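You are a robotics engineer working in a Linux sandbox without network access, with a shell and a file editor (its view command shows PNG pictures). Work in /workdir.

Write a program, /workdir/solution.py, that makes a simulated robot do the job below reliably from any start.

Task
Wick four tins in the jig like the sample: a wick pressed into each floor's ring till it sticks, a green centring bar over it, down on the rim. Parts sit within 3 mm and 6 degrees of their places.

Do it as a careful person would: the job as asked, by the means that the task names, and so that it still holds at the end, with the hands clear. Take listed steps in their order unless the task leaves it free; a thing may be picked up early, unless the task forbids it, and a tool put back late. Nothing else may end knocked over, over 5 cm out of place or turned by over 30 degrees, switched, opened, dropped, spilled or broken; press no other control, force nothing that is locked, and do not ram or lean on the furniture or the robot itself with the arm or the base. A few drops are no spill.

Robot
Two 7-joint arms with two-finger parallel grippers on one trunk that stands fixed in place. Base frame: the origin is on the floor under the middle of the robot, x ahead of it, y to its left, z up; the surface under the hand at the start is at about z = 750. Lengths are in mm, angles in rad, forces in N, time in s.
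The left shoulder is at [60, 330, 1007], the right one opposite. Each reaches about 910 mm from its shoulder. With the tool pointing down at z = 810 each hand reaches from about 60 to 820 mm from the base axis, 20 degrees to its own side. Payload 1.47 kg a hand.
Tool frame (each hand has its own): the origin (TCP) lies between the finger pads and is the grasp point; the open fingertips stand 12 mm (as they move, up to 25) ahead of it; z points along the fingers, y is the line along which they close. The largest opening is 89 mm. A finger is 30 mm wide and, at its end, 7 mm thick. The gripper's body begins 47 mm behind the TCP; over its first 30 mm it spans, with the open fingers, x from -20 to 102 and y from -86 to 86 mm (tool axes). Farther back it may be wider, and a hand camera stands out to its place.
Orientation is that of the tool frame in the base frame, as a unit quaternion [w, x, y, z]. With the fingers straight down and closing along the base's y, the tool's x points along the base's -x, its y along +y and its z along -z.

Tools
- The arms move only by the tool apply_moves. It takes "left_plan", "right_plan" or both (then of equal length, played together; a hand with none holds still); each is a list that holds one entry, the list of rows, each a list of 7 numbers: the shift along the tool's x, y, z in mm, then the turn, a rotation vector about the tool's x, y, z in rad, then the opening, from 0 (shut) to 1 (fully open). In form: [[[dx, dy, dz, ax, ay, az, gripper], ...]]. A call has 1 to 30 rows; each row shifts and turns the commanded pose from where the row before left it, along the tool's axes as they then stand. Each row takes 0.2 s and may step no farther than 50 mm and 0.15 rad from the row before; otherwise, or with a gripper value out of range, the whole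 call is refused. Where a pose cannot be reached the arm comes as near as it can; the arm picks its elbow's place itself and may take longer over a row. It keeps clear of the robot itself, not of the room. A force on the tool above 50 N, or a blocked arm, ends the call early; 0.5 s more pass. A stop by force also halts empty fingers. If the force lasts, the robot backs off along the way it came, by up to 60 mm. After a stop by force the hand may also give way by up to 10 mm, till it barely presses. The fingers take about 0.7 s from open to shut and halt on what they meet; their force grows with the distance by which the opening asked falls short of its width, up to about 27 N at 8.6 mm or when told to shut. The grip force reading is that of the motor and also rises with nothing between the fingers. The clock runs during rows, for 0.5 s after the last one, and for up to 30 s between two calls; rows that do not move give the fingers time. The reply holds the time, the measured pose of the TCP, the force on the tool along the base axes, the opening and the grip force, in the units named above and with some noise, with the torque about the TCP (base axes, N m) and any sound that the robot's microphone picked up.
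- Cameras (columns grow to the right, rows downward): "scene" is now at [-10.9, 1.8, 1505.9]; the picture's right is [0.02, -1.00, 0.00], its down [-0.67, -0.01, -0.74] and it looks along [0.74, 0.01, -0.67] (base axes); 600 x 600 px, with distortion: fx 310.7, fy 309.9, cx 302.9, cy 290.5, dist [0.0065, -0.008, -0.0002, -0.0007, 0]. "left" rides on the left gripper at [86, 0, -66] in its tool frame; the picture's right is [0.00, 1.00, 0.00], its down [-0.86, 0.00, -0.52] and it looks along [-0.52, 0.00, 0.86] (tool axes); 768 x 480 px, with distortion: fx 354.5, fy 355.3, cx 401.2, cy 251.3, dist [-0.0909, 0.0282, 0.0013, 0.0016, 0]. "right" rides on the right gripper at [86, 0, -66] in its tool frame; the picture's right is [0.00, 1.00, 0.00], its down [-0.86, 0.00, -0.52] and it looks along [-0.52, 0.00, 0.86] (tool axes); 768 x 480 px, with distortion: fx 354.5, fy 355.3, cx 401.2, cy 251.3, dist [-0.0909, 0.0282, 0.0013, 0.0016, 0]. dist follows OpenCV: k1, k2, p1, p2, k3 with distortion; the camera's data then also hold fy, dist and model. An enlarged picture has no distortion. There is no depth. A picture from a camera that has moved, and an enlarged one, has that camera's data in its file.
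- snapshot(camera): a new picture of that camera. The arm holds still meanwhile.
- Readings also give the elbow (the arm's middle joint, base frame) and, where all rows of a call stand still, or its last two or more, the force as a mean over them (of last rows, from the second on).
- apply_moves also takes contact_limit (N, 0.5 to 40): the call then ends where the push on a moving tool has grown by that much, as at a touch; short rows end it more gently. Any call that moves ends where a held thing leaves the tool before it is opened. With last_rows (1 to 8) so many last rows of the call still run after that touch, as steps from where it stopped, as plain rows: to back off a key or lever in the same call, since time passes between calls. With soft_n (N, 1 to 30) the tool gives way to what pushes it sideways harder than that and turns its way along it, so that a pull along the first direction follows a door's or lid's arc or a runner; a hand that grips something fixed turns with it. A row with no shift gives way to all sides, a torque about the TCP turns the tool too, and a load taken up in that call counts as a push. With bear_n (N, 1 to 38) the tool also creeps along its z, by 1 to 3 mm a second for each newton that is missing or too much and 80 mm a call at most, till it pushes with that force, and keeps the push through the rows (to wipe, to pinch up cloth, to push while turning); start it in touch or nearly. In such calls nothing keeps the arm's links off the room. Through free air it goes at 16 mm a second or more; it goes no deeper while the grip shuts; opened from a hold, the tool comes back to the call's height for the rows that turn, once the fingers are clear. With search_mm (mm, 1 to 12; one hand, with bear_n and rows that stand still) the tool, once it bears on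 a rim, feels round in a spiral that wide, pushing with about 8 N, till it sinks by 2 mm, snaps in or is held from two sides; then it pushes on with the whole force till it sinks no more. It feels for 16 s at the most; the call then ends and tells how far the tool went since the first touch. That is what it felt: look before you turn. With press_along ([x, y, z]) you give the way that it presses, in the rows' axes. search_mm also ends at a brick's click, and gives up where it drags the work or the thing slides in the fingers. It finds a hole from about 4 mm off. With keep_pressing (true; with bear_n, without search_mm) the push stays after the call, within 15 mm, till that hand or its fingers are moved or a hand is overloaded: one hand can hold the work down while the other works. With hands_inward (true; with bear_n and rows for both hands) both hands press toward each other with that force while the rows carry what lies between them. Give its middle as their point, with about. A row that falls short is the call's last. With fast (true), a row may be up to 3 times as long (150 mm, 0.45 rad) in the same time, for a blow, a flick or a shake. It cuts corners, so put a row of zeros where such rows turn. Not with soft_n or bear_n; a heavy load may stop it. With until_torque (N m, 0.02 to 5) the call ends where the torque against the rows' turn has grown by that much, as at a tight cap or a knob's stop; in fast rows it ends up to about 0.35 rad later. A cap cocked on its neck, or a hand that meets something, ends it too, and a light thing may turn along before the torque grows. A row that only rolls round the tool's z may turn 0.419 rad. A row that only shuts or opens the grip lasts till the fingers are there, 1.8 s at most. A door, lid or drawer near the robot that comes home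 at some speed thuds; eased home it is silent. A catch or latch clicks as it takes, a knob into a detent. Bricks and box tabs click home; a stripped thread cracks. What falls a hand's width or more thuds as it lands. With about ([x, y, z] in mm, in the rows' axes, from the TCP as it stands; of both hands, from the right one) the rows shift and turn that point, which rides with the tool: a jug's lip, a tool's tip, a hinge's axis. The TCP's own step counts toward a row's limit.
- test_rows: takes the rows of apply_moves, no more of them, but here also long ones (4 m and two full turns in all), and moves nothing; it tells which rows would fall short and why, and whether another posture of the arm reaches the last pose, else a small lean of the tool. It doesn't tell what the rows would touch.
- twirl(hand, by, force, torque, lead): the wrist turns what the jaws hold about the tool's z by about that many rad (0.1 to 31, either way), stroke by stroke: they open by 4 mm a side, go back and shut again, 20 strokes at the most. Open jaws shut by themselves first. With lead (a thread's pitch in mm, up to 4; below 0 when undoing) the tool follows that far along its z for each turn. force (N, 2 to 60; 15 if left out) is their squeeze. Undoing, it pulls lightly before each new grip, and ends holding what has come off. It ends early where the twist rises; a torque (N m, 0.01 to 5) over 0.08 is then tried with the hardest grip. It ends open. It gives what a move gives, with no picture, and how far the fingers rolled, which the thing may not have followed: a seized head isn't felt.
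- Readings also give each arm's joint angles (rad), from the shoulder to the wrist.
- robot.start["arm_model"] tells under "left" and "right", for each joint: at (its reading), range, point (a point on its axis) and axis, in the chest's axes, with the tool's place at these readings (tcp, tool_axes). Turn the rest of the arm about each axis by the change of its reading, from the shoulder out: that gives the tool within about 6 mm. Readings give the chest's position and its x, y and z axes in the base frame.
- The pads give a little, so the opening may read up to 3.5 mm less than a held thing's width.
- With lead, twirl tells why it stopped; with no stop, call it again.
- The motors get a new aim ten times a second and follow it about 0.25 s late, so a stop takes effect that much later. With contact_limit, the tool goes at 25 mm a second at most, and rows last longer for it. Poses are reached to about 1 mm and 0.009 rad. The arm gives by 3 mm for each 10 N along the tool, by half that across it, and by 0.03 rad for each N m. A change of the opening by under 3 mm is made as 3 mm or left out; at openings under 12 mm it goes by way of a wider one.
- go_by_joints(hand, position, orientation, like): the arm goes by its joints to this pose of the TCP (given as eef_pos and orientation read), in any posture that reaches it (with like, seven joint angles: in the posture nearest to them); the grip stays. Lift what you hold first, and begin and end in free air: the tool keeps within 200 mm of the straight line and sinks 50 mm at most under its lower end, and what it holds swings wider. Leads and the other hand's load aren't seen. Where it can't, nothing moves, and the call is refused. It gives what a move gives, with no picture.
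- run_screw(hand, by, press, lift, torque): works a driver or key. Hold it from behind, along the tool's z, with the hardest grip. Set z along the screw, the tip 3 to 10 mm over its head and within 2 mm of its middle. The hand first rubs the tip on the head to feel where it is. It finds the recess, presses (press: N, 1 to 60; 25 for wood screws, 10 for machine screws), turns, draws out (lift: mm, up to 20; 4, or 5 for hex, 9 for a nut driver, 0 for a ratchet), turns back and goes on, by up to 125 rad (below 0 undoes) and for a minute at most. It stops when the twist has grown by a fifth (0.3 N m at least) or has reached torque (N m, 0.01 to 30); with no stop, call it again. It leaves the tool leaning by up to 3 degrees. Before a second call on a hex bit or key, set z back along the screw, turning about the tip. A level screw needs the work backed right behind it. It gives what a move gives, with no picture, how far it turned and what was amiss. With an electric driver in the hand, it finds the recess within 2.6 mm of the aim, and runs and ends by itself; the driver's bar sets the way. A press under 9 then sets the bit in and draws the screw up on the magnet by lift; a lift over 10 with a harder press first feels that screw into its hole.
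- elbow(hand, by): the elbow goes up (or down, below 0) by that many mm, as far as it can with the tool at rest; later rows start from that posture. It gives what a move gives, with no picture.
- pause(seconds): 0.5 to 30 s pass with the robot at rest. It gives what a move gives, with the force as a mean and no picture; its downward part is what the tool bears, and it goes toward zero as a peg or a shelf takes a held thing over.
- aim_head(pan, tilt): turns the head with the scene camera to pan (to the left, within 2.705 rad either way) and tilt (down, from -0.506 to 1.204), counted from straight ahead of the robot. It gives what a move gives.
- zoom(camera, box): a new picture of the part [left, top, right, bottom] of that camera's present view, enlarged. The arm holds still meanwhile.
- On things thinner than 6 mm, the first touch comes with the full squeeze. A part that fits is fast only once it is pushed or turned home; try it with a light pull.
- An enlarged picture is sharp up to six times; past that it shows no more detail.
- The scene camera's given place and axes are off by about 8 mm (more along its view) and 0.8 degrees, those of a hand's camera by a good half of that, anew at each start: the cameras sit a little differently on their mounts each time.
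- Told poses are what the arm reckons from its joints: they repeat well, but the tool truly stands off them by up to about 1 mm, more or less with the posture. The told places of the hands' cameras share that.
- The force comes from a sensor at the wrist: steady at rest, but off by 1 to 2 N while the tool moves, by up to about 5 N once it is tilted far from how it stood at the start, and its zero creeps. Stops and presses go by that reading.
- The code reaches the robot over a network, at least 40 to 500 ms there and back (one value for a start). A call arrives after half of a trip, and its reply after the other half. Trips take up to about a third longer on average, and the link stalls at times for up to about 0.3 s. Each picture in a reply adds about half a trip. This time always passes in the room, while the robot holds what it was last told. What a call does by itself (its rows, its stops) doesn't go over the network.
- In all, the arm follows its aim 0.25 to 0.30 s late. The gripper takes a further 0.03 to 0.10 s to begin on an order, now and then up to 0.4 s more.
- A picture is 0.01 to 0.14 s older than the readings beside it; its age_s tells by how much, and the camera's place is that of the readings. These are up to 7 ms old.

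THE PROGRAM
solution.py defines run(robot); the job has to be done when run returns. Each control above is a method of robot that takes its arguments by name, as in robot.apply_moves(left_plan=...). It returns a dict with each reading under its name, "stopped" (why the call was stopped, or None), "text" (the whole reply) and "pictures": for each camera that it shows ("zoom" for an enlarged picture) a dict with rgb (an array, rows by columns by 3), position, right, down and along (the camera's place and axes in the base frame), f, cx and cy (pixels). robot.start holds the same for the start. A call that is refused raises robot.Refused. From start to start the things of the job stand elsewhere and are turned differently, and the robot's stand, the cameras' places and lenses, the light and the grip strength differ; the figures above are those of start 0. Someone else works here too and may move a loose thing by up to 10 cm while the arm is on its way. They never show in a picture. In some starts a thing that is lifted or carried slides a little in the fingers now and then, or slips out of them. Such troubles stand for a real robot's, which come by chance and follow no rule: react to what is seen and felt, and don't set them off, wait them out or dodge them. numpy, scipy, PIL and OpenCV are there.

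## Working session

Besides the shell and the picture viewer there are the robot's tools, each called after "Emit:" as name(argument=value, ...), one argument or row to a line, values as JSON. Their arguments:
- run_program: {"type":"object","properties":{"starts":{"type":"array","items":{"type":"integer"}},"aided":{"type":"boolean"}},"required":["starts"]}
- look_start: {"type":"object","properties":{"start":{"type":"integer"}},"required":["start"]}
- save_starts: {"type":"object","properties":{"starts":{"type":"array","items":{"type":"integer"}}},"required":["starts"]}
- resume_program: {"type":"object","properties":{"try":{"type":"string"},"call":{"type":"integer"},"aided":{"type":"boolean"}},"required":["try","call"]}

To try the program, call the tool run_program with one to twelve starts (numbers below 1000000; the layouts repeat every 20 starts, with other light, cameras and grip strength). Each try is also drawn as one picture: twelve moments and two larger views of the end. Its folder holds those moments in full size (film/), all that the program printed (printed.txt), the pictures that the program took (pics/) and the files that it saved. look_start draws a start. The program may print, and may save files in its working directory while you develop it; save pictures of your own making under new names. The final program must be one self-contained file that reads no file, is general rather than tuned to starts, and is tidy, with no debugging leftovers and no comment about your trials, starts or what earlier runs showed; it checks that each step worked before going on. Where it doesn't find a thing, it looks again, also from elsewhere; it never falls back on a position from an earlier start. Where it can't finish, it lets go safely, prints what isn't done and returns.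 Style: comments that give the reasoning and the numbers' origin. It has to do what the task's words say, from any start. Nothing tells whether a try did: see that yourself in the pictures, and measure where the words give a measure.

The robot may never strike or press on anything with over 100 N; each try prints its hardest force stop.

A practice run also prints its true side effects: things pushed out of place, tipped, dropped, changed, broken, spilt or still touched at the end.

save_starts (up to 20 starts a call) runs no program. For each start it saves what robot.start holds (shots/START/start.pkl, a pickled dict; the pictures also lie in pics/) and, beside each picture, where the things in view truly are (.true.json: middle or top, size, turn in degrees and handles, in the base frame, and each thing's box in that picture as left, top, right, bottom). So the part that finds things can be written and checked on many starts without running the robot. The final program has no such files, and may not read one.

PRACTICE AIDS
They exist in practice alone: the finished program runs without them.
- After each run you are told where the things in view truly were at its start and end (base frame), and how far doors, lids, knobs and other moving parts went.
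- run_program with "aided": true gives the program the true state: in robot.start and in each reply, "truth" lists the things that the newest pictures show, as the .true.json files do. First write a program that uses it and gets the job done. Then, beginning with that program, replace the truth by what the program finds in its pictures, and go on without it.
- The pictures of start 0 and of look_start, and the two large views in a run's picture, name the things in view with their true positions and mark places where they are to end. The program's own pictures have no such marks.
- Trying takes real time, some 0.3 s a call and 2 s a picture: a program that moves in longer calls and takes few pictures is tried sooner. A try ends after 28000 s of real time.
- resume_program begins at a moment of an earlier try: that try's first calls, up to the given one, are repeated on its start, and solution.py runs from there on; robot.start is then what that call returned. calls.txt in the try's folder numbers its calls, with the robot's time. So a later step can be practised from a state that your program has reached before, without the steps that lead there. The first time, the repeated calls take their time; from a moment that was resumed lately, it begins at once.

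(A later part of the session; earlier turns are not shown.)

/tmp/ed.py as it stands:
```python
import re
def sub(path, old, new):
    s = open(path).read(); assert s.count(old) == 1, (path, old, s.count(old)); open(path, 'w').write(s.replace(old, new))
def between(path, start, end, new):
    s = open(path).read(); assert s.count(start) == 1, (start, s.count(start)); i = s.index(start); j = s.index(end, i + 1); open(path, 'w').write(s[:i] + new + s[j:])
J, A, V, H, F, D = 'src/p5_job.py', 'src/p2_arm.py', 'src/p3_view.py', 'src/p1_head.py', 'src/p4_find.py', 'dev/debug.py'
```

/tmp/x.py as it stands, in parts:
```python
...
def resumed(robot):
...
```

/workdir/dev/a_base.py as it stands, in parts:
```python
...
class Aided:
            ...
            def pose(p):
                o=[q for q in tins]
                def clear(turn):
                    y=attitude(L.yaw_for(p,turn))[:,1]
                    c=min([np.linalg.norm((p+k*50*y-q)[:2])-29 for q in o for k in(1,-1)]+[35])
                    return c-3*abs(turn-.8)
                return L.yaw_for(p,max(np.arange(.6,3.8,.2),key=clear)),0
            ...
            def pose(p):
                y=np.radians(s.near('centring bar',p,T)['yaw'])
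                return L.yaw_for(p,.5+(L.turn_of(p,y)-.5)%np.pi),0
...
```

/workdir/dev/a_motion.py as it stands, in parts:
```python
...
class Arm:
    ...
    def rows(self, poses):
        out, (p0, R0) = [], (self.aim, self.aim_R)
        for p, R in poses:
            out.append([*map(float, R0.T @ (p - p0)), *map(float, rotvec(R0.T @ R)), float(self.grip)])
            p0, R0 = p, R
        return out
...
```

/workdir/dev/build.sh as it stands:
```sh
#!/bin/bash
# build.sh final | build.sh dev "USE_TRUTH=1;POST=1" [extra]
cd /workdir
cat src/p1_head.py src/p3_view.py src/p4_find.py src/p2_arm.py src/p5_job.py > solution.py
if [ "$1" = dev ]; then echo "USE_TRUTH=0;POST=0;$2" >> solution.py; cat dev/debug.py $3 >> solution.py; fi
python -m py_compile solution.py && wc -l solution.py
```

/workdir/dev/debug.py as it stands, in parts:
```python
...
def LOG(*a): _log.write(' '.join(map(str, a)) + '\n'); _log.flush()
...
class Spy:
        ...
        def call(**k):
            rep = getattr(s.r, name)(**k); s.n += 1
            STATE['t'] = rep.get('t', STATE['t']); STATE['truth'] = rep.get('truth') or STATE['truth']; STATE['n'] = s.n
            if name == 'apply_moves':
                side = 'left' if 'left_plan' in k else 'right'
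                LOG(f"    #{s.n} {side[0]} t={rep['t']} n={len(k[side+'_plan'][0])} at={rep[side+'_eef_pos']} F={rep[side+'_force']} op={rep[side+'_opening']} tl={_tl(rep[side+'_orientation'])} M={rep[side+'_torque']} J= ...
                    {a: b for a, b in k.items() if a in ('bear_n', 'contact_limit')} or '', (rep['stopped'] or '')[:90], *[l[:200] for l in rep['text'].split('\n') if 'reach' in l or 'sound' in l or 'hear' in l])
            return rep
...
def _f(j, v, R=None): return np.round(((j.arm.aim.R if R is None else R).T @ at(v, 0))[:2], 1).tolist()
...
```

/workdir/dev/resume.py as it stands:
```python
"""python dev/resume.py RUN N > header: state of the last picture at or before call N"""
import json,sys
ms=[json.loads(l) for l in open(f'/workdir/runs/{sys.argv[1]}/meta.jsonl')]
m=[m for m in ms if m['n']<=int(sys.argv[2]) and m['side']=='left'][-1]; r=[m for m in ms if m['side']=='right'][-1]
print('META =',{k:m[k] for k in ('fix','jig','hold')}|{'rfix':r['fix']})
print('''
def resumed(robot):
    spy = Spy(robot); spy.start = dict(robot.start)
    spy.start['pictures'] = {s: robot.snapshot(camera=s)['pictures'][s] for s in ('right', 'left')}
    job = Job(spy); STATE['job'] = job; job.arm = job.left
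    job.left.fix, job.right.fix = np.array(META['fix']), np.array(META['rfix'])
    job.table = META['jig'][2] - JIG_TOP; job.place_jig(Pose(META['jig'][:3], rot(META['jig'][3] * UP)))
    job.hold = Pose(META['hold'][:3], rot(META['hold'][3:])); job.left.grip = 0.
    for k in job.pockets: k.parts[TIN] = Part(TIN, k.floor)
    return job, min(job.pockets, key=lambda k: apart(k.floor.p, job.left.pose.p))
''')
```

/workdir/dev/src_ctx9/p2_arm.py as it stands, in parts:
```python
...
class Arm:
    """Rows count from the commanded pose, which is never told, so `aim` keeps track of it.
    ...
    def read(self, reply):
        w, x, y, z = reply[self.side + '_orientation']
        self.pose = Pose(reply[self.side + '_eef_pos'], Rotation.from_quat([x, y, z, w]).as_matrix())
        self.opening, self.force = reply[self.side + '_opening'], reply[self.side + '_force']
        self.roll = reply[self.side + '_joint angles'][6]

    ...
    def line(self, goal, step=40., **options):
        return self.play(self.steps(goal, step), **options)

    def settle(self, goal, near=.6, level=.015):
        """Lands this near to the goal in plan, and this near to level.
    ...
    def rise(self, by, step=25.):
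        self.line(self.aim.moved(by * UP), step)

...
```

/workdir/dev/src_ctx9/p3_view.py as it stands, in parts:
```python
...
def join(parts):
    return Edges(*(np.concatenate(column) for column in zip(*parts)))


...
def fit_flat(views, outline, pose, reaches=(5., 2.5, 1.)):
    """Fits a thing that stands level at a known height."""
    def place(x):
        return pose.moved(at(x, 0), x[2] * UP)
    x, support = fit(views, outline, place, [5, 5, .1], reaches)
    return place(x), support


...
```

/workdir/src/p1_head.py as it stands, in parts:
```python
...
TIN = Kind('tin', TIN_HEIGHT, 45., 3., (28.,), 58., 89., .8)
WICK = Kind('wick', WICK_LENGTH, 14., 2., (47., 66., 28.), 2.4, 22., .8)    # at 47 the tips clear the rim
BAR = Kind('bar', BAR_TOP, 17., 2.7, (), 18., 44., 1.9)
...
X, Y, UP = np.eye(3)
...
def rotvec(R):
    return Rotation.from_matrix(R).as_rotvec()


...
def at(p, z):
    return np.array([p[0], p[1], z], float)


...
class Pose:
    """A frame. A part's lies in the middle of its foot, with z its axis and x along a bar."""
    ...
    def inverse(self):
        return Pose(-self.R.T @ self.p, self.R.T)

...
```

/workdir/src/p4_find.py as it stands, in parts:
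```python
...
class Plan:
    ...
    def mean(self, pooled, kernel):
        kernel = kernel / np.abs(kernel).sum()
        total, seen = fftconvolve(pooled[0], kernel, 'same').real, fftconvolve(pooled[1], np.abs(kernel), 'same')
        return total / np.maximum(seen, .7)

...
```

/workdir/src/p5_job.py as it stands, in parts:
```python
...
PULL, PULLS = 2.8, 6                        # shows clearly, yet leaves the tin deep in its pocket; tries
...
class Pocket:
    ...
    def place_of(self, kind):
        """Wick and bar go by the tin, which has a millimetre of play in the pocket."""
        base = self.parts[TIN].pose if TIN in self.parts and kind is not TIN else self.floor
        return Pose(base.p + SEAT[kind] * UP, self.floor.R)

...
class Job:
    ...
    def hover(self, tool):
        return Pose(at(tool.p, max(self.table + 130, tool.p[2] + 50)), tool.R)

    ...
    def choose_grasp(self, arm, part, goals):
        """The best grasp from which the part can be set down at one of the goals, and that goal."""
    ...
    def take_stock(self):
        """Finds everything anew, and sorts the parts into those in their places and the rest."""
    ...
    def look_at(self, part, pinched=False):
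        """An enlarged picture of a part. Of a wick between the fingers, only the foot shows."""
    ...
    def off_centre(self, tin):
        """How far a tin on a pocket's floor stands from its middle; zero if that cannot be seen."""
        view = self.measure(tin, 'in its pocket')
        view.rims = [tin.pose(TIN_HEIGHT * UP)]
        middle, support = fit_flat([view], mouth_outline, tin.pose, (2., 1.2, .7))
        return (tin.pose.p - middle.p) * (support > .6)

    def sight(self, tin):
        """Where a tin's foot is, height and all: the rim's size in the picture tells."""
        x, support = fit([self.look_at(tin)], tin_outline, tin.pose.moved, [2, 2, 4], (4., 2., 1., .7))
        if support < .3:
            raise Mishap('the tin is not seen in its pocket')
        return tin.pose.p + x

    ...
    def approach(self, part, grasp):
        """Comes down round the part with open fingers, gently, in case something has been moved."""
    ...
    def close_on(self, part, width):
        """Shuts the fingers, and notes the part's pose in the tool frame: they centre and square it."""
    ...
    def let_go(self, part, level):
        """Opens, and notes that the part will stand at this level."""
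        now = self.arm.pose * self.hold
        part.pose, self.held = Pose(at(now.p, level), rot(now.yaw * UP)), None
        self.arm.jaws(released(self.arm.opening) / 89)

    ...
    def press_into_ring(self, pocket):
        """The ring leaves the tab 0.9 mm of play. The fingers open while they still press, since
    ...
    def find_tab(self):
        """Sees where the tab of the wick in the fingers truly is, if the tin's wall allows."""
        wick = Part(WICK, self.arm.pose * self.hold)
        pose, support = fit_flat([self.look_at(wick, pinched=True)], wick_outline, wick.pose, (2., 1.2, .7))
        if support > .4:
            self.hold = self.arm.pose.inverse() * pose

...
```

```bash
cd /workdir; cat > dev/t24.py <<'E'
import re,sys,json,numpy as np
from scipy.spatial.transform import Rotation
for run in sys.argv[1:]:
    L=open(f'runs/{run}/log.txt').read().split('\n'); ms=[json.loads(l) for l in open(f'runs/{run}/meta.jsonl')]
    ms=[m for m in ms if m['tag'].startswith('sight')]; bar=False; out=[]
    for i,l in enumerate(L):
        if l.startswith('set_bar') and not bar: bar=True; out.append('\n  BAR')
        if l.startswith('lifts_tin'):
            blk=L[i-14:i]; s=[k for k,b in enumerate(blk) if 'PIC sight' in b][-2:]
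            n=[int(re.search(r'#(\d+)',blk[k]).group(1)) for k in s]; a,b=[[m for m in ms if m['n']==k][0] for k in n]
            w,x,y,z=a['q']; R=Rotation.from_quat([x,y,z,w]).as_matrix(); yv=R[:,1]; xv=np.cross(yv,[0,0,-1.]); A=np.array([xv,yv,[0,0,1.]])
            off=[b_ for b_ in blk if b_.startswith('off_centre')][-1]; off=re.search(r'\[.*\]',off).group(0).replace(' ','')
            t=[np.array([float(v) for v in re.search(r'x=\[(.*)\]',b_).group(1).split()]) for b_ in blk if b_.startswith('sight')][-2:]
            first=any('approach' in b_ for b_ in L[i-20:i]) and not any('press F' in b_ for b_ in L[i-20:i])
            f=lambda v:','.join(f'{q:.1f}' for q in v)
            out.append(f"\n   {l.strip()[-1]}{'R' if first else ' '} off {off} hand {f(A@(np.array(b['p'])-a['p']))} tin {f(A@(t[1]-t[0]))}")
    print(run,''.join(out))
E
python dev/t24.py 058_start13 058_start3
```

```text
058_start13 
   +  off [0.2,-0.4] hand -0.0,0.1,3.7 tin 0.0,-0.1,3.2
   -  off [-0.2,-0.4] hand -0.0,0.1,3.3 tin 0.2,0.2,0.2
   +  off [-0.2,-0.3] hand -0.0,0.1,3.1 tin 0.0,-0.1,3.3
   +  off [0.4,-0.3] hand -0.9,-0.4,3.3 tin -0.9,-0.1,3.6
   -  off [-0.1,0.8] hand 0.2,-1.3,2.2 tin -0.1,0.1,-0.1
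   +  off [-0.2,0.5] hand -0.3,-1.0,3.4 tin -0.3,-1.0,3.1
  BAR
   +R off [-0.0,0.4] hand -1.0,0.2,3.0 tin -1.1,-0.2,3.1
   -R off [-0.7,0.2] hand 0.4,0.1,2.6 tin -0.2,0.0,0.1
   +  off [-0.8,0.2] hand -0.2,0.3,2.8 tin 0.3,0.1,2.8
   -R off [0.0,0.0] hand 0.2,0.3,3.3 tin -0.2,-0.1,-0.1
   +  off [0.0,0.0] hand 0.1,0.1,3.3 tin 0.0,0.1,3.0
   +R off [-0.6,0.2] hand 0.8,0.0,3.0 tin 0.6,-0.3,2.5
058_start3 
   +  off [0.2,-0.4] hand -0.1,0.3,3.1 tin -0.3,-0.3,3.1
   -  off [0.6,0.1] hand -1.0,-0.0,3.2 tin -0.4,0.3,0.1
   +  off [0.5,0.5] hand -0.0,0.1,3.0 tin -0.3,-0.0,3.1
   +  off [-0.6,0.2] hand 0.0,0.1,3.1 tin -0.2,0.3,2.8
   +  off [0.2,0.3] hand 0.1,-0.8,3.2 tin -0.3,-1.2,3.2
  BAR
   -R off [-0.6,1.0] hand 1.0,-0.4,3.1 tin 0.0,-0.0,0.1
   -  off [-0.6,1.0] hand 0.4,-1.1,2.4 tin 0.1,0.0,-0.3
   -  off [-0.5,1.0] hand 0.3,-1.1,3.2 tin 0.2,0.2,-0.3
   -  off [-0.5,1.0] hand 0.5,-1.0,3.4 tin 0.1,-0.1,-0.0
   +  off [-0.3,0.9] hand 0.4,-1.1,3.0 tin 0.3,-1.1,2.9
   -R off [-0.0,0.9] hand 0.4,-0.9,3.3 tin 0.2,-0.0,-0.2
   +  off [0.1,0.9] hand 0.3,-1.0,3.0 tin 0.1,-0.9,2.8
   +R off [-0.7,1.1] hand 0.4,-0.8,2.7 tin 0.3,-0.8,2.5
   -R off [0.2,0.2] hand -0.5,0.0,3.6 tin 0.6,-0.0,0.5
   +  off [0.3,0.1] hand 0.0,0.0,3.1 tin -0.2,-0.1,3.1
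```

```bash
cd /workdir; n=$(grep -n "^set_wick" runs/058_start3/log.txt | tail -1 | cut -d: -f1); sed -n "$((n-3)),$((n))p" runs/058_start3/log.txt | cut -c1-100; cat > dev/x11.py <<'E'
import random
def run(robot):
    job, _ = resumed(robot); arm = job.left; rnd = random.Random(SEED); rows = open('rows.txt', 'w')
    try:
        job.take_stock()
        jaws = Arm.jaws; mode = {}
        def my_jaws(self, grip):
            if grip == 0 and mode.get('ramp'):
                plan = self.plan([self.aim] * len(mode['ramp']))
                for row, w in zip(plan['left_plan'][0], mode['ramp']): row[6] = w / 89
                self.grip = 0.; self.read(self.call('apply_moves', **plan))
            else: jaws(self, grip)
        Arm.jaws = my_jaws
        for k in range(CYCLES):
            pocket = job.pockets[k // 3 % 4]; wick, tin = pocket.parts[WICK], pocket.parts[TIN]
            grasp = job.choose_grasp(arm, wick, [pocket.place_of(WICK)])[0]
            job.approach(wick, grasp); first = True
            for _ in range(8):
                name = rnd.choice(list(VARIANTS)); mode.clear(); mode.update(VARIANTS[name])
                view = job.look_at(wick); seen, sup = fit_flat([view], shaft_outline, wick.pose, (3., 1.5, .8))
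                dy = arm.pose.inverse()(seen(66 * UP))[1]
                a = arm.pose; job.close_on(wick, WICK.width); b = arm.pose
                off, before = job.off_centre(tin), job.sight(tin)
                arm.line(Pose(b.p + mode.get('up', PULL) * UP - off * mode.get('side', 1), arm.aim.R), mode.get('step', 40.))
                c = arm.pose; ok = job.sight(tin)[2] - before[2] > max(c.p[2] - b.p[2], 2.) / 2
                print(job.pockets.index(pocket), name, int(first), int(ok), *np.round([dy, sup, *_f(job, off), *_f(job, b.p - a.p), *_f(job, c.p - b.p), *(1e3 * rotvec(b.R.T @ c.R)[:2]), *(1e3 * b.R[2, :2])], 2), file=rows, flush=True)
                first = False
                if ok:
                    if mode.get('up', 0) > 4: arm.line(Pose(b.p + 2.5 * UP - off, arm.aim.R))
                    job.let_go(wick, pocket.place_of(WICK).p[2]); break
                arm.rise(3.5); job.find_tab(); job.press_into_ring(pocket)
            arm.line(job.hover(arm.aim), 20.); wick.pose = Pose(at(wick.pose.p, pocket.place_of(WICK).p[2]))
            if not ok: print('gave up')
    except Exception:
        print(_tb.format_exc()[-700:])
E

```

```text
    #668 l t=738.3 n=10 at=[506.6, 121.8, 894.4] F=[0.6, -0.1, 0.3] op=16.1 tl=[-4, 1] M=[0.0, 0.09,
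    #669 PIC survey
survey (0.1s): FINAL 4 hole-stick [0.0, -0.0] hole-tin [-0.3, -0.2] tin [0.2, -0.5] dz -0.3 tilt 10 
set_wick (0.6s): 
```

```bash
cd /workdir; python dev/resume.py 058_start3 669 > /tmp/x.py; cat dev/x11.py >> /tmp/x.py; dev/build.sh dev "SEED=1;CYCLES=36;RAMP=[12.8,9.6,6.4,3.2,3.2,3.2,0,0,0];VARIANTS=dict(d={},r=dict(ramp=RAMP),u=dict(up=6),ru=dict(ramp=RAMP,up=6))" /tmp/x.py; grep -n "" runs/058_start3/calls.txt | wc -l; sed -n 660,672p runs/058_start3/calls.txt | cut -c1-100
```

```text
1709 solution.py
844
660 732.3 s apply_moves
661 732.4 s zoom
662 733.5 s apply_moves
663 734.7 s apply_moves
664 734.7 s test_rows
665 735.6 s apply_moves
666 735.6 s zoom
667 735.7 s test_rows
668 738.3 s apply_moves
669 738.4 s zoom
670 738.5 s test_rows
671 743.5 s apply_moves
672 743.5 s snapshot
```

Emit:
resume_program(
  try="058_start3",
  call=669,
  aided=true,
)

```text
start 3: the program ran to its end; ended at 1613 s after 1103 calls; force stops 0; side effects: none; picture: runs/059_start3/film.png
truly, at the start (base frame, mm): wicking jig middle [547.0, 176.0, 761.0], turned -171.0 degrees; candle tin middle [445.0, 450.0, 771.0], turned 117.0 degrees; tabbed wick middle [641.0, -16.0, 796.0], turned -101.0 degrees; centring bar middle [491.0, -153.0, 758.0], turned 164.0 degrees; candle tin middle [542.0, 371.0, 771.0], turned 81.0 degrees; tabbed wick middle [634.0, -54.0, 796.0], turned -101.0 degrees; centring bar middle [498.0, 8.0, 758.0], turned -31.0 degrees; candle tin middle [642.0, 371.0, 771.0], turned -83.0 degrees; tabbed wick middle [626.0, -91.0, 796.0], turned -101.0 degrees; centring bar middle [531.0, -80.0, 758.0], turned 127.0 degrees; candle tin middle [472.0, 561.0, 771.0], turned -47.0 degrees; tabbed wick middle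 [619.0, -128.0, 796.0], turned -101.0 degrees; centring bar middle [448.0, -79.0, 758.0], turned -85.0 degrees; wick plate middle [627.0, -72.0, 754.0], turned -101.0 degrees
truly, at the end (base frame, mm): wicking jig middle [547.0, 176.0, 761.0], turned -171.0 degrees; candle tin middle [492.0, 215.0, 783.0], turned 85.0 degrees; centring bar middle [507.0, 122.0, 806.0], turned -80.0 degrees; candle tin middle [586.0, 231.0, 783.0], turned 71.0 degrees; centring bar middle [587.0, 231.0, 806.0], turned -83.0 degrees; candle tin middle [601.0, 136.0, 783.0], turned -35.0 degrees; centring bar middle [601.0, 136.0, 806.0], turned 104.0 degrees; candle tin middle [507.0, 122.0, 783.0], turned -109.0 degrees; tabbed wick middle [508.0, 122.0, 803.0], turned -88.0 degrees; centring bar middle [492.0, 215.0, 806.0], turned -78.0 degrees; wick plate middle [626.0, -71.0, 754.0], turned -101.0 degrees; sample board middle [777.0, 237.0, 793.0], turned -86.0 degrees; metal sheet middle [829.0, -88.0, 751.0], turned -93.0 degrees; candle jar middle [889.0, -1.0, 798.0], turned -20.0 degrees
truly, parts that move: spray button slides from 0 (shut) to 4 (open) mm: -0 at the start, -0 to -0 on the way, -0 at the end
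```

```bash
cd /workdir; echo "pk var first ok dy sup offx offy clx cly mvx mvy rx ry tx ty"; sort -k2,2 -k4,4 -k3,3 runs/059_start3/rows.txt | awk '{printf "%s %-2s %s %s dy %5.2f off %4.1f %4.1f cl %4.1f %4.1f mv %4.1f %4.1f r %3.0f %3.0f t %3.0f %3.0f\n",$1,$2,$3,$4,$5,$7,$8,$9,$10,$11,$12,$13,$14,$15,$16}'
```

```text
pk var first ok dy sup offx offy clx cly mvx mvy rx ry tx ty
0 d  0 0 dy  0.71 off  0.2  0.7 cl -0.0 -0.1 mv  0.0  0.0 r   2   1 t  -0   0
0 d  0 0 dy  0.93 off  0.0 -0.0 cl  0.0  0.0 mv  0.1 -0.1 r   0   0 t  -2  -1
2 d  0 0 dy  0.34 off  0.4  0.3 cl -0.1 -0.1 mv -0.8  0.1 r   0   0 t   4  -1
1 d  0 1 dy  0.31 off -0.4 -0.3 cl -0.1 -0.1 mv  0.1 -0.0 r   0   0 t   2   1
1 d  0 1 dy  0.45 off  0.3  0.7 cl  0.0  0.0 mv -0.6 -1.3 r   0   0 t   1   2
1 d  0 1 dy  1.05 off -0.3  0.3 cl -0.1 -0.1 mv  0.1  0.2 r   0   0 t   1  -2
2 d  0 1 dy  0.28 off -0.5 -0.4 cl  0.0  0.0 mv  0.5  0.1 r   0   0 t   2  -1
2 d  0 1 dy  0.62 off  0.5  0.2 cl  0.0  0.0 mv -0.4  0.2 r   0   0 t   1  -4
2 d  0 1 dy  0.69 off -0.1  0.2 cl  0.0  0.0 mv  0.7 -0.8 r   0   0 t  -0   0
2 d  0 1 dy  0.71 off  0.4  0.0 cl  0.0  0.0 mv -0.1  0.1 r  -0   0 t   2  -1
3 d  0 1 dy  0.12 off  0.2  0.4 cl -0.1 -0.0 mv  0.1  0.1 r   0   0 t  -0   0
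3 d  0 1 dy  0.39 off -0.2  0.8 cl -0.1 -0.0 mv  0.1 -0.7 r   0   0 t  -0   0
0 d  1 1 dy -0.20 off  0.0  0.8 cl  0.1  0.1 mv  0.3 -1.3 r  -0  -0 t   1   3
0 d  1 1 dy -0.37 off  0.1  0.2 cl  0.1  0.1 mv  0.3 -0.2 r   0   0 t   2   1
0 d  1 1 dy -0.47 off  0.1  0.9 cl -0.2  0.1 mv  0.2 -1.3 r   0   0 t  -2  -1
0 d  1 1 dy -0.77 off -0.3  0.2 cl  0.2 -0.2 mv  0.1 -0.7 r   0   0 t   2   1
1 d  1 1 dy -0.92 off -0.4  0.2 cl  0.0  0.0 mv  0.2  0.0 r   0   0 t   4  -1
2 d  1 1 dy -0.04 off -0.8  0.6 cl  0.0  0.0 mv  0.3 -0.7 r   0   0 t   4   1
2 d  1 1 dy  0.35 off  0.1  0.1 cl  0.2  0.0 mv -0.3 -0.1 r   1  -2 t   6  -0
3 d  1 1 dy -0.18 off -0.3  0.2 cl  0.1  0.0 mv  0.2  0.1 r   0   0 t   2   0
0 r  0 0 dy  0.17 off  0.3  0.8 cl  0.1 -0.2 mv -0.7 -0.2 r   1  -2 t   4  -1
1 r  0 0 dy -0.39 off -0.2  0.6 cl -0.0 -0.1 mv  0.2 -0.8 r   2   1 t  -0   0
2 r  0 0 dy -0.21 off -0.1  0.6 cl -0.0 -0.1 mv  0.1 -1.0 r   0   0 t   1  -2
2 r  0 0 dy  0.25 off -0.3  0.6 cl  0.0  0.0 mv  0.1 -0.8 r   0   0 t   2  -1
2 r  0 0 dy  0.27 off  0.2  0.4 cl  0.0  0.0 mv  0.4  0.1 r   0   0 t   4   1
2 r  0 0 dy  0.42 off  0.1  0.4 cl  0.1 -0.1 mv -0.1  0.0 r   0   0 t   1  -2
3 r  0 0 dy  0.01 off  0.1  0.2 cl -0.1 -0.1 mv -0.2 -0.2 r   0   0 t   1  -4
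0 r  1 0 dy -0.33 off -0.1  0.1 cl -0.1 -0.3 mv  0.2  0.1 r   0   0 t  -2  -5
1 r  1 0 dy -0.20 off -0.4  0.6 cl  0.0 -0.1 mv  0.2 -0.9 r   0   0 t   1  -2
1 r  1 0 dy -0.37 off -0.4 -0.1 cl  0.0  0.1 mv  0.3  0.1 r   0   0 t   2   1
1 r  1 0 dy -0.85 off -0.2  1.1 cl -0.0 -0.1 mv  0.3 -1.0 r   0   0 t  -0   0
2 r  1 0 dy -0.15 off  0.3  0.3 cl  0.2 -0.1 mv  0.2  0.1 r   0   0 t   2  -1
3 r  1 0 dy -0.57 off -0.4 -0.7 cl  0.1 -0.1 mv  0.6  0.5 r   0   0 t   2   2
0 r  0 1 dy -0.24 off -0.1  1.0 cl -0.1 -0.1 mv  0.6 -1.0 r  -2  -1 t   1  -2
1 r  0 1 dy  0.46 off  0.2  0.3 cl  0.0 -0.2 mv -0.5 -0.9 r   0   0 t   4   1
2 r  0 1 dy  0.51 off  0.2  0.2 cl  0.1 -0.1 mv -0.2  0.3 r   0   0 t   2   1
2 r  1 1 dy  0.21 off  0.3  0.1 cl  0.0  0.0 mv -0.6 -0.1 r  -0   0 t   2  -1
3 r  1 1 dy  0.10 off -0.3  0.9 cl  0.0  0.0 mv  0.2 -1.3 r   0  -2 t   4   3
0 ru 0 0 dy -0.31 off  0.0  0.7 cl  0.1 -0.1 mv -0.0 -0.1 r   0   0 t   1  -2
0 ru 0 0 dy  0.20 off  0.2  0.8 cl -0.2 -0.1 mv -1.0 -0.4 r   0   0 t  -1  -3
0 ru 0 0 dy  0.52 off  0.2  0.8 cl  0.0  0.0 mv -0.1 -1.1 r   0   0 t  -0   0
1 ru 0 0 dy -0.39 off -0.4  0.6 cl -0.1 -0.1 mv  0.6 -0.6 r   0   0 t   2   1
1 ru 0 0 dy -0.67 off -0.0  0.9 cl  0.1 -0.2 mv -0.4 -0.8 r   0   0 t   1  -2
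2 ru 0 0 dy  0.07 off  0.4  0.3 cl -0.0 -0.1 mv -1.0  0.1 r   2  -1 t   2  -1
2 ru 0 0 dy  0.39 off  0.4  0.3 cl -0.2 -0.1 mv  0.2  0.5 r   0   0 t   2  -1
2 ru 0 0 dy  0.67 off -0.1  0.4 cl -0.1  0.1 mv  0.2 -0.6 r  -2  -1 t   2  -1
0 ru 1 0 dy -0.11 off  0.1  1.0 cl  0.1 -0.0 mv  0.2 -0.7 r  -3   1 t  -1  -3
0 ru 1 0 dy -0.23 off  0.3  0.8 cl -0.4  1.0 mv -0.5 -1.1 r   0   0 t   4  -1
1 ru 1 0 dy -0.30 off  0.2  0.2 cl  0.0  0.1 mv  0.4 -0.1 r   0   0 t   4   1
1 ru 1 0 dy -0.35 off -0.4 -0.1 cl -0.0  0.1 mv  0.7  0.6 r   0   0 t   1   2
1 ru 1 0 dy -0.68 off  0.0  0.2 cl  0.1 -0.1 mv  0.3  0.2 r   0   0 t   4   1
1 ru 1 0 dy -0.69 off -0.3  0.3 cl  0.1 -0.9 mv  0.6 -0.5 r   0   0 t  -0   0
2 ru 1 0 dy -0.13 off  0.1  0.4 cl -0.1  0.0 mv  0.2 -0.1 r   0   0 t   2  -1
2 ru 1 0 dy -0.15 off -0.5 -0.4 cl  0.0  0.1 mv  0.4  0.0 r   0   0 t   4   1
2 ru 1 0 dy  0.06 off  0.3  0.2 cl  0.1  0.1 mv  0.1  0.1 r   0   0 t   2   1
0 ru 0 1 dy  0.67 off  0.2  0.6 cl -0.1 -0.1 mv -0.0 -0.9 r  -2  -1 t   1  -2
1 ru 0 1 dy  0.28 off -0.3  0.6 cl -0.1 -0.1 mv  0.8 -0.8 r   0   0 t   1  -2
1 ru 0 1 dy  0.54 off  0.2  0.7 cl  0.0  0.0 mv  0.1 -0.8 r   0   0 t   4   1
1 ru 0 1 dy  0.72 off  0.0  0.0 cl  0.1  0.1 mv  0.2  0.3 r   1   2 t   4   1
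3 ru 0 1 dy  0.24 off -0.3 -0.5 cl  0.1  0.0 mv  0.2  1.1 r   0   0 t   2   2
0 ru 1 1 dy  0.13 off  0.5  0.4 cl -0.1  0.1 mv -1.3 -0.0 r   0   0 t  -2  -1
1 ru 1 1 dy  0.11 off -0.1  0.1 cl  0.1  0.1 mv  0.4  0.5 r  -1   2 t   1  -2
2 ru 1 1 dy -0.56 off -0.3 -0.1 cl  0.4 -0.7 mv  0.0  0.4 r   0   0 t   4  -1
3 ru 1 1 dy  0.22 off  0.2  0.3 cl  0.1  0.1 mv -0.2 -1.0 r  -0   0 t   1  -6
1 u  0 0 dy  0.14 off  0.1  0.9 cl  0.0  0.0 mv  0.2 -1.2 r   1  -2 t   4   1
1 u  0 0 dy  0.57 off -0.0  0.8 cl  0.1 -0.1 mv  0.2 -0.8 r   0   0 t   1   2
1 u  0 0 dy  0.69 off  0.2  0.8 cl  0.0  0.0 mv  0.4 -0.8 r   0   0 t   1   2
2 u  0 0 dy -0.18 off  0.2  0.5 cl -0.1 -0.2 mv  0.1  0.1 r  -2  -1 t   2  -1
2 u  0 0 dy  0.34 off  0.4  0.1 cl  0.0  0.0 mv  0.1 -0.1 r   0   0 t   4   1
0 u  1 0 dy  0.05 off  0.1  0.9 cl  0.0  0.1 mv  0.5 -0.9 r  -1   2 t  -2  -1
2 u  1 0 dy -0.47 off -0.4  0.8 cl  0.1  0.2 mv  0.5 -1.1 r  -2   1 t   2  -1
3 u  1 0 dy -0.43 off  0.2  0.5 cl  0.1 -0.1 mv -0.2 -0.8 r   2   0 t   1  -4
3 u  1 0 dy -1.20 off -0.1  1.0 cl  0.0  0.0 mv -0.1 -1.3 r   0   0 t  -0   0
0 u  0 1 dy  0.35 off  0.2  0.6 cl  0.0  0.0 mv  0.2 -1.2 r   0   0 t   4  -1
0 u  0 1 dy  0.48 off -0.1  0.1 cl  0.2  0.2 mv  0.2  0.2 r  -1  -3 t  -2  -1
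3 u  1 1 dy -0.26 off -0.3  0.5 cl  0.1  0.1 mv  0.3  0.1 r   0   0 t   2   0
3 u  1 1 dy -0.43 off -0.1  0.3 cl  0.1  0.0 mv  0.0 -0.6 r   0   0 t   2   2
3 u  1 1 dy  0.05 off -0.3  0.3 cl  0.1 -0.1 mv  0.4 -0.5 r   2   0 t   2   0
```

```bash
cd /workdir; cat > dev/t25.py <<'E'
import re,sys,numpy as np
run=sys.argv[1]; L=open(f'runs/{run}/log.txt').read().split('\n'); rows=[r.split() for r in open(f'runs/{run}/rows.txt')]
idx=[i for i,l in enumerate(L) if l.startswith('off_centre')]; out={}
for r,i in zip(rows,idx):
    s=[l for l in L[i:i+7] if l.startswith('sight')]; z=[float(re.search(r'x=\[(.*)\]',l).group(1).split()[2]) for l in s]
    op=[re.search(r'op=([\d.]+)',l).group(1) for l in L[i-6:i] if 'op=' in l][-1]
    out.setdefault(r[1],[]).append(f"{'R' if r[2]=='1' else ''}{z[1]-z[0]:.1f}"+(f"/{op}" if abs(float(op)-2.4)>.15 else '')+(f"({s[1][-4:]})" if float(s[1][-4:])<.8 else ''))
for k,v in out.items(): print(k,' '.join(v))
E
python dev/t25.py 059_start3
```

```text
r R-0.0 3.6 0.3 -0.0 R-0.1 R-0.1 0.0 2.6 R3.0 0.2 2.8 R0.1 R0.1 0.0 0.2 0.0 R2.7 R-0.1
d 0.3 R3.1 R3.0 R2.9 2.9 2.9 2.8 R2.8 R2.4 R2.9 1.4 -0.1 2.9 R2.7 0.4 3.2 2.9 R2.4 2.6 2.8
u 4.8 R-0.1 R0.2 0.0 0.4 R6.1 R5.6 5.6 R0.3 0.3 1.4 0.5 R-0.2 R5.5(0.79)
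ru R5.8 R0.2 6.1 R0.5 R5.9 R-0.6 -0.1 R6.1 R0.4 0.6 5.8 R5.2 R0.1 0.3 R-0.0 0.1 0.2 0.2 R-0.1 5.9 R0.1 0.3 6.2 R0.0 0.5 5.5
```

```bash
cd /workdir; dev/build.sh dev "SEED=2;CYCLES=60;VARIANTS=dict(d={},s=dict(step=.6),v=dict(side=0),sv=dict(step=.6,side=0))" /tmp/x.py
```

```text
1709 solution.py
```

Emit:
resume_program(
  try="058_start3",
  call=669,
  aided=true,
)

```text
start 3: the program ran to its end; ended at 1883 s after 1523 calls; force stops 0; side effects: none; picture: runs/060_start3/film.png
truly, at the start (base frame, mm): wicking jig middle [547.0, 176.0, 761.0], turned -171.0 degrees; candle tin middle [445.0, 450.0, 771.0], turned 117.0 degrees; tabbed wick middle [641.0, -16.0, 796.0], turned -101.0 degrees; centring bar middle [491.0, -153.0, 758.0], turned 164.0 degrees; candle tin middle [542.0, 371.0, 771.0], turned 81.0 degrees; tabbed wick middle [634.0, -54.0, 796.0], turned -101.0 degrees; centring bar middle [498.0, 8.0, 758.0], turned -31.0 degrees; candle tin middle [642.0, 371.0, 771.0], turned -83.0 degrees; tabbed wick middle [626.0, -91.0, 796.0], turned -101.0 degrees; centring bar middle [531.0, -80.0, 758.0], turned 127.0 degrees; candle tin middle [472.0, 561.0, 771.0], turned -47.0 degrees; tabbed wick middle [619.0, -128.0, 796.0], turned -101.0 degrees; centring bar middle [448.0, -79.0, 758.0], turned -85.0 degrees; wick plate middle [627.0, -72.0, 754.0], turned -101.0 degrees
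truly, at the end (base frame, mm): wicking jig middle [547.0, 176.0, 761.0], turned -171.0 degrees; candle tin middle [492.0, 215.0, 783.0], turned 85.0 degrees; centring bar middle [508.0, 122.0, 806.0], turned -79.0 degrees; candle tin middle [586.0, 230.0, 783.0], turned 69.0 degrees; tabbed wick middle [492.0, 215.0, 803.0], turned -132.0 degrees; centring bar middle [587.0, 231.0, 806.0], turned -84.0 degrees; candle tin middle [601.0, 138.0, 783.0], turned -37.0 degrees; centring bar middle [602.0, 138.0, 806.0], turned 100.0 degrees; candle tin middle [507.0, 122.0, 783.0], turned -107.0 degrees; tabbed wick middle [508.0, 122.0, 803.0], turned -88.0 degrees; centring bar middle [492.0, 214.0, 806.0], turned -80.0 degrees; wick plate middle [626.0, -71.0, 754.0], turned -101.0 degrees; sample board middle [777.0, 237.0, 793.0], turned -86.0 degrees; metal sheet middle [829.0, -88.0, 751.0], turned -93.0 degrees; candle jar middle [889.0, -1.0, 798.0], turned -20.0 degrees
```

```bash
cd /workdir; python dev/t25.py 060_start3; python - <<'E'
import numpy as np
R=[r.split() for run in ('060_start3',) for r in open(f'runs/{run}/rows.txt')]
A=np.array([[float(v) for v in r[:1]+r[2:]] for r in R]); ok=A[:,2]
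def show(n,x,edges): print(n,' '.join(f"[{a},{b}):{int(ok[(x>=a)&(x<b)].sum())}/{((x>=a)&(x<b)).sum()}" for a,b in zip(edges,edges[1:])))
show('pocket',A[:,0],[0,1,2,3,4]); show('first',A[:,1],[0,1,2]); show('dy',A[:,3],[-2,-.5,-.2,.2,.5,2]); show('off',np.hypot(A[:,5],A[:,6]),[0,.3,.6,.8,2]); show('offy',A[:,6],[-2,0,.3,.6,2])
show('end',np.hypot(A[:,5]+A[:,9],A[:,6]+A[:,10]),[0,.3,.6,.8,2]); show('mv',np.hypot(A[:,9],A[:,10]),[0,.3,.6,1,2]); show('tilt',np.hypot(A[:,13],A[:,14]),[0,2,4,9])
E
```

```text
d R0.4 3.0 R2.5 R-0.0 0.7 -0.3 -0.0 0.2 R-0.4 R0.4 0.6 3.0 R0.1 R0.2 R0.2 2.6 R2.8 R3.1 R3.0 R3.2 R3.0 R0.2 2.9 2.0 R1.8 1.8 R2.1 R0.7
v R3.0 R3.1 R2.2 R0.1 R0.5 2.7 R0.2 R2.3 -0.1 R0.1 0.2 0.0 2.6 0.9 R3.2 R0.3 2.8 R3.1 R0.0 2.8 R-0.0 2.7 R2.6 R0.4 R1.0 2.4 R3.0 R0.1 R3.0 0.5 2.8
s R2.7 R2.6 2.8 3.0 R-0.4 -0.2 -0.1 3.3 R2.9 R0.0 0.2 R0.4 2.6 2.5 1.2 R-0.3 2.5 R2.7 2.6 2.9 R2.5 R0.0 2.6 2.6 R2.8 R0.1 R2.4 R0.1
sv R2.8 R2.7 3.7 R2.7 2.7 R-0.2 0.1 2.8 2.2 2.4 R0.1 R0.4 R0.2 0.1 2.7 R0.0 -0.1 R2.9 0.4 3.2 3.6 R2.8
pocket [0,1):15/26 [1,2):15/25 [2,3):15/30 [3,4):15/28
first [0,1):31/49 [1,2):29/60
dy [-2,-0.5):5/13 [-0.5,-0.2):9/16 [-0.2,0.2):11/36 [0.2,0.5):17/26 [0.5,2):18/18
off [0,0.3):5/6 [0.3,0.6):18/24 [0.6,0.8):21/36 [0.8,2):16/43
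offy [-2,0):2/2 [0,0.3):6/7 [0.3,0.6):22/29 [0.6,2):30/71
end [0,0.3):9/19 [0.3,0.6):23/38 [0.6,0.8):15/23 [0.8,2):13/29
mv [0,0.3):27/43 [0.3,0.6):9/21 [0.6,1):12/18 [1,2):11/26
tilt [0,2):22/38 [2,4):32/56 [4,9):6/15
```

```bash
cd /workdir; python - <<'E'
import numpy as np
R=[r.split() for run in ('060_start3','059_start3') for r in open(f'runs/{run}/rows.txt')]
R=[r for r in R if r[1] not in('r','ru','u')]
A=np.array([[float(v) for v in r[:1]+r[2:]] for r in R]); ok=A[:,2]
E1=[-2,-.5,-.2,0,.2,.4,.6,2]; E2=[-2,.25,.45,.65,.85,2]
print('offy\\dy',E1)
for a,b in zip(E2,E2[1:]):
    k=(A[:,6]>=a)&(A[:,6]<b); print(a,b,'  '.join(f"{int(ok[k&(A[:,3]>=c)&(A[:,3]<d)].sum())}/{(k&(A[:,3]>=c)&(A[:,3]<d)).sum()}" for c,d in zip(E1,E1[1:])))
for f in (0,1): print('first',f,'dy',A[A[:,1]==f,3].mean().round(2),A[A[:,1]==f,3].std().round(2),'offy',A[A[:,1]==f,6].mean().round(2), 'offx',A[A[:,1]==f,5].mean().round(2))
E
```

```text
offy\dy [-2, -0.5, -0.2, 0, 0.2, 0.4, 0.6, 2]
-2 0.25 2/2  3/4  1/1  1/1  5/5  1/1  5/6
0.25 0.45 1/1  0/0  1/5  1/3  1/3  6/6  3/3
0.45 0.65 2/2  2/4  4/5  1/4  2/3  4/4  6/6
0.65 0.85 0/3  4/6  2/5  1/8  4/8  3/4  2/3
0.85 2 2/7  2/4  1/3  2/5  1/3  1/1  0/0
first 0 dy 0.36 0.35 offy 0.53 offx -0.06
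first 1 dy -0.17 0.39 offy 0.62 offx -0.13
```

```bash
cd /workdir; python - <<'E'
exec(open('/tmp/ed.py').read())
sub('dev/x11.py', "                a = arm.pose; job.close_on", """                if 'bias' in mode:
                    across = arm.pose.R[:, 1]; miss = (seen.p - job.off_centre(tin) - arm.pose.p) @ across - mode['bias']
                    arm.settle(Pose(arm.pose.p + miss * across, arm.aim.R), .4); dy = arm.pose.inverse()(seen(66 * UP))[1]; LOG('MARK')
                a = arm.pose; job.close_on""")
E
cat > dev/t26.py <<'E'
import numpy as np,sys
for run in sys.argv[1:]:
    R=[r.split() for r in open(f'runs/{run}/rows.txt')]; V=np.array([r[1] for r in R])
    A=np.array([[float(v) for v in r[:1]+r[2:]] for r in R]); ok=A[:,2]
    for v in sorted(set(V)):
        k=V==v; print(run,v,f"{int(ok[k].sum())}/{k.sum()} regrips {int(ok[k&(A[:,1]==1)].sum())}/{(k&(A[:,1]==1)).sum()} dy {A[k,3].mean():.2f}+-{A[k,3].std():.2f} offy {A[k,6].mean():.2f}+-{A[k,6].std():.2f} fails(dy,offx,offy)",*[f"{a[3]:.1f},{a[5]},{a[6]}" for a in A[k&(ok==0)][:8]])
E
n=$(grep -n "^set_wick" runs/058_start13/log.txt | tail -1 | cut -d: -f1); sed -n "$((n-2))p" runs/058_start13/log.txt | cut -c1-100
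python dev/resume.py 058_start3 669 > /tmp/x.py; cat dev/x11.py >> /tmp/x.py; dev/build.sh dev "SEED=3;CYCLES=48;VARIANTS=dict(z=dict(bias=0),c=dict(bias=.4),b=dict(bias=.8))" /tmp/x.py
```

```text
    #623 PIC survey
1712 solution.py
```

Emit:
resume_program(
  try="058_start3",
  call=669,
  aided=true,
)

```text
start 3: the program ran to its end; ended at 848 s after 69 calls; force stops 0; side effects: none; picture: runs/061_start3/film.png
truly, at the start (base frame, mm): wicking jig middle [547.0, 176.0, 761.0], turned -171.0 degrees; candle tin middle [445.0, 450.0, 771.0], turned 117.0 degrees; tabbed wick middle [641.0, -16.0, 796.0], turned -101.0 degrees; centring bar middle [491.0, -153.0, 758.0], turned 164.0 degrees; candle tin middle [542.0, 371.0, 771.0], turned 81.0 degrees; tabbed wick middle [634.0, -54.0, 796.0], turned -101.0 degrees; centring bar middle [498.0, 8.0, 758.0], turned -31.0 degrees; candle tin middle [642.0, 371.0, 771.0], turned -83.0 degrees; tabbed wick middle [626.0, -91.0, 796.0], turned -101.0 degrees; centring bar middle [531.0, -80.0, 758.0], turned 127.0 degrees; candle tin middle [472.0, 561.0, 771.0], turned -47.0 degrees; tabbed wick middle [619.0, -128.0, 796.0], turned -101.0 degrees; centring bar middle [448.0, -79.0, 758.0], turned -85.0 degrees; wick plate middle [627.0, -72.0, 754.0], turned -101.0 degrees
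truly, at the end (base frame, mm): wicking jig middle [547.0, 176.0, 761.0], turned -171.0 degrees; candle tin middle [492.0, 215.0, 783.0], turned 84.0 degrees; tabbed wick middle [586.0, 231.0, 803.0], turned -120.0 degrees; centring bar middle [507.0, 121.0, 806.0], turned -80.0 degrees; candle tin middle [586.0, 230.0, 783.0], turned 74.0 degrees; tabbed wick middle [493.0, 215.0, 803.0], turned -140.0 degrees; centring bar middle [588.0, 231.0, 806.0], turned -78.0 degrees; candle tin middle [601.0, 137.0, 783.0], turned -38.0 degrees; tabbed wick middle [601.0, 137.0, 803.0], turned -144.0 degrees; centring bar middle [601.0, 137.0, 806.0], turned 100.0 degrees; candle tin middle [507.0, 121.0, 783.0], turned -109.0 degrees; tabbed wick middle [507.0, 121.0, 803.0], turned -88.0 degrees; centring bar middle [493.0, 215.0, 806.0], turned -80.0 degrees; sample board middle [777.0, 237.0, 793.0], turned -86.0 degrees; wick plate middle [626.0, -71.0, 754.0], turned -101.0 degrees; spray button middle [925.0, 256.0, 854.0], slid to -0.0 (shut 0.0, open 4.0)
truly, parts that move: spray button slides from 0 (shut) to 4 (open) mm: -0 at the start, -0 to -0 on the way, -0 at the end
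ture(poses[-1], self.table + 230)
    ~~~~~~~~~~~~~~~~~~^^^^^^^^^^^^^^^^^^^^^^^^^^^^^
  File "solution.py", line 1621, in change_posture
    LOG('change_posture', self.side); _note(' cp'); return _cp(self, *a)
                                                           ~~~^^^^^^^^^^
  File "solution.py", line 746, in change_posture
    self.line(goal)
    ~~~~~~~~~^^^^^^
  File "solution.py", line 774, in line
    return self.play(self.steps(goal, step), **options)
           ~~~~~~~~~^^^^^^^^^^^^^^^^^^^^^^^^^^^^^^^^^^^
  File "solution.py", line 761, in play
    raise Mishap(f'the {self.side} arm ' + (stop.split(';')[0] if stop else 'fell short'))
<run_path>.Mishap: the right arm fell short
```

```bash
cd /workdir; python dev/t26.py 061_start3
```

```text
Traceback (most recent call last):
  File "/workdir/dev/t26.py", line 4, in <module>
    A=np.array([[float(v) for v in r[:1]+r[2:]] for r in R]); ok=A[:,2]
                                                                 ~^^^^^
IndexError: too many indices for array: array is 1-dimensional, but 2 were indexed
```

```bash
cd /workdir; tail -75 runs/061_start3/log.txt | grep -E "^    #|change_post|scan|follow" | sed -E 's/ M=\[[^]]*\]//; s/ F=\[[^]]*\]//' | tail -12 | cut -c1-330; grep -c "PIC scan" runs/05[89]_*/log.txt runs/060*/log.txt; grep -A5 "  seated" runs/058_start3/log.txt | tail -6 | sed -E 's/\[[-0-9. ]*\]//g; s/tilt 0.0 err  truetilt 0//g' | cut -c1-200
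```

```text
    #53 r t=805.1 n=9 at=[458.1, 88.1, 936.8] op=0.0 tl=[355, 370] J=[ 0.   0.2  0.8  2.2 -0.3  0.3  0.2]  
    #54 PIC scan
    #56 r t=807.5 n=8 at=[578.2, -136.5, 937.9] op=0.0 tl=[482, 180] J=[-0.2  0.   0.6  2.3 -0.1  0.2  0.1]  
    #57 PIC scan
    #59 r t=810.1 n=9 at=[276.0, -130.4, 937.9] op=0.0 tl=[378, 346] J=[ 0.4 -1.2  0.4  3.1  0.7  0.7 -0.4]  
    #60 PIC scan
    #62 r t=812.3 n=7 at=[435.8, -297.3, 938.1] op=0.0 tl=[513, 44] J=[-0.2 -0.6  0.4  2.9  0.5  0.4 -0.4]  
    #63 PIC scan
scan (0.1s): 
change_posture right
    #65 r t=842.1 n=2 at=[435.3, -296.9, 979.7] op=22.0 tl=[513, 42] J=[-0.2 -0.7  0.4  2.8  0.5  0.5 -0.3]  
    #67 r t=847.9 n=19 at=[563.6, 161.9, 905.4] op=22.0 tl=[54, -75] J=[ 0.7  1.2  0.7  0.4 -0.7  1.7  3. ]   right hand out of reach, approached as far as the arm can: row 17 (row 17: the arm is stretched; short by 16.0 mm and 0.07 rad)
runs/058_start13/log.txt:43
runs/058_start3/log.txt:53
runs/059_start3/log.txt:10
runs/060_start3/log.txt:10
  seated [tin  ] 0.71 [wick  ] 0.81 [bar  ] 0.80
         [tin  ] 0.66 [wick  ] 0.75 [bar  ] 0.70
         [tin  ] 0.59 [wick  ] 0.66 [bar  ] 0.68
         [tin  ] 0.66 [wick  ] 0.70 [bar  ] 0.78
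END ['[tin  ]', '[wick  ]', '[bar  ]', '[tin  ]', '[wick  ]', '[bar  ]', '[tin  ]', '[wick  ]', '[bar  ]', '[tin  ]', '[wick  ]', '[bar  ]']
    #734 r t=843.6 n=28 at=[230.5, -560.0, 1081.4] F=[-0.1, -0.6, -0.1] op=0.0 tl=[-4, 4] M=[0.11, -0.01, 0.01] J=  
```

```bash
cd /workdir; for r in runs/05[578]_*; do echo -n "$r: "; grep -A3 "  seated" $r/log.txt | tail -4 | sed -E 's/\[(tin|wick|bar) [^]]*\] tilt [0-9.]* (err [^]]*\] truetilt [0-9]*)?\]//g; s/seated//' | tr -s ' ' | tr '\n' '|'; echo; done; sed -i 's/        job.take_stock()$/        job.take_stock(); job.use(job.left)/' dev/x11.py; python dev/resume.py 058_start3 669 > /tmp/x.py; cat dev/x11.py >> /tmp/x.py; dev/build.sh dev "SEED=3;CYCLES=48;VARIANTS=dict(z=dict(bias=0),c=dict(bias=.4),b=dict(bias=.8))" /tmp/x.py
```

```text
runs/055_start10:  0.75 0.92 0.82| 0.75 0.81 0.88| 0.78 0.74 0.77| 0.76 0.88 0.80|
runs/055_start3:  0.73 0.83 0.73| 0.64 0.82 0.70| 0.59 0.87 0.67| 0.65 0.80 0.77|
runs/057_start10:  0.79 0.93 0.87| 0.74 0.82 0.87| 0.76 0.79 0.79| 0.73 0.87 0.85|
runs/057_start13:  0.71 0.84 0.80| 0.70 0.83 0.76| 0.64 0.85 0.74| 0.75 0.90 0.79|
runs/057_start4:  0.77 0.93 0.81| 0.77 0.85 0.85| 0.73 0.81 0.81| 0.76 0.89 0.88|
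runs/057_start6:  0.72 0.92 0.80| 0.69 0.84 0.77| 0.72 0.80 0.68| 0.72 0.82 0.80|
runs/058_start13:  0.78 0.89 0.91| 0.74 0.88 0.87| 0.73 0.63 0.88| 0.76 0.91 0.80|
runs/058_start3:  0.71 0.81 0.80| 0.66 0.75 0.70| 0.59 0.66 0.68| 0.66 0.70 0.78|
1712 solution.py
```

Emit:
resume_program(
  try="058_start3",
  call=669,
  aided=true,
)

```text
start 3: the program ran to its end; ended at 1410 s after 925 calls; force stops 0; side effects: none; picture: runs/062_start3/film.png
truly, at the start (base frame, mm): wicking jig middle [547.0, 176.0, 761.0], turned -171.0 degrees; candle tin middle [445.0, 450.0, 771.0], turned 117.0 degrees; tabbed wick middle [641.0, -16.0, 796.0], turned -101.0 degrees; centring bar middle [491.0, -153.0, 758.0], turned 164.0 degrees; candle tin middle [542.0, 371.0, 771.0], turned 81.0 degrees; tabbed wick middle [634.0, -54.0, 796.0], turned -101.0 degrees; centring bar middle [498.0, 8.0, 758.0], turned -31.0 degrees; candle tin middle [642.0, 371.0, 771.0], turned -83.0 degrees; tabbed wick middle [626.0, -91.0, 796.0], turned -101.0 degrees; centring bar middle [531.0, -80.0, 758.0], turned 127.0 degrees; candle tin middle [472.0, 561.0, 771.0], turned -47.0 degrees; tabbed wick middle [619.0, -128.0, 796.0], turned -101.0 degrees; centring bar middle [448.0, -79.0, 758.0], turned -85.0 degrees; wick plate middle [627.0, -72.0, 754.0], turned -101.0 degrees
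truly, at the end (base frame, mm): wicking jig middle [547.0, 176.0, 761.0], turned -171.0 degrees; candle tin middle [492.0, 215.0, 783.0], turned 92.0 degrees; centring bar middle [509.0, 122.0, 806.0], turned -81.0 degrees; candle tin middle [586.0, 230.0, 783.0], turned 72.0 degrees; centring bar middle [586.0, 230.0, 806.0], turned -82.0 degrees; candle tin middle [601.0, 137.0, 783.0], turned -33.0 degrees; centring bar middle [601.0, 137.0, 806.0], turned 105.0 degrees; candle tin middle [507.0, 121.0, 783.0], turned -109.0 degrees; tabbed wick middle [508.0, 121.0, 803.0], turned -88.0 degrees; centring bar middle [492.0, 214.0, 806.0], turned -72.0 degrees; wick plate middle [626.0, -71.0, 754.0], turned -101.0 degrees; sample board middle [777.0, 237.0, 793.0], turned -86.0 degrees; metal sheet middle [829.0, -88.0, 751.0], turned -93.0 degrees; candle jar middle [889.0, -1.0, 798.0], turned -20.0 degrees
```

```bash
cd /workdir; python dev/t26.py 062_start3
```

```text
062_start3 b 18/21 regrips 16/19 dy 0.85+-0.49 offy -0.33+-0.32 fails(dy,offx,offy) 1.2,-0.0,0.1 0.1,0.1,-0.6 0.8,-0.4,-0.2
062_start3 c 15/18 regrips 12/14 dy 0.23+-0.47 offy 0.13+-0.31 fails(dy,offx,offy) -0.1,0.3,-0.3 -0.7,-0.6,-0.5 0.8,-0.0,0.2
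062_start3 z 15/19 regrips 11/15 dy -0.15+-0.39 offy 0.44+-0.29 fails(dy,offx,offy) 0.1,-0.1,0.4 -0.5,0.3,0.8 0.2,0.0,0.3 -0.1,-0.1,0.9
```

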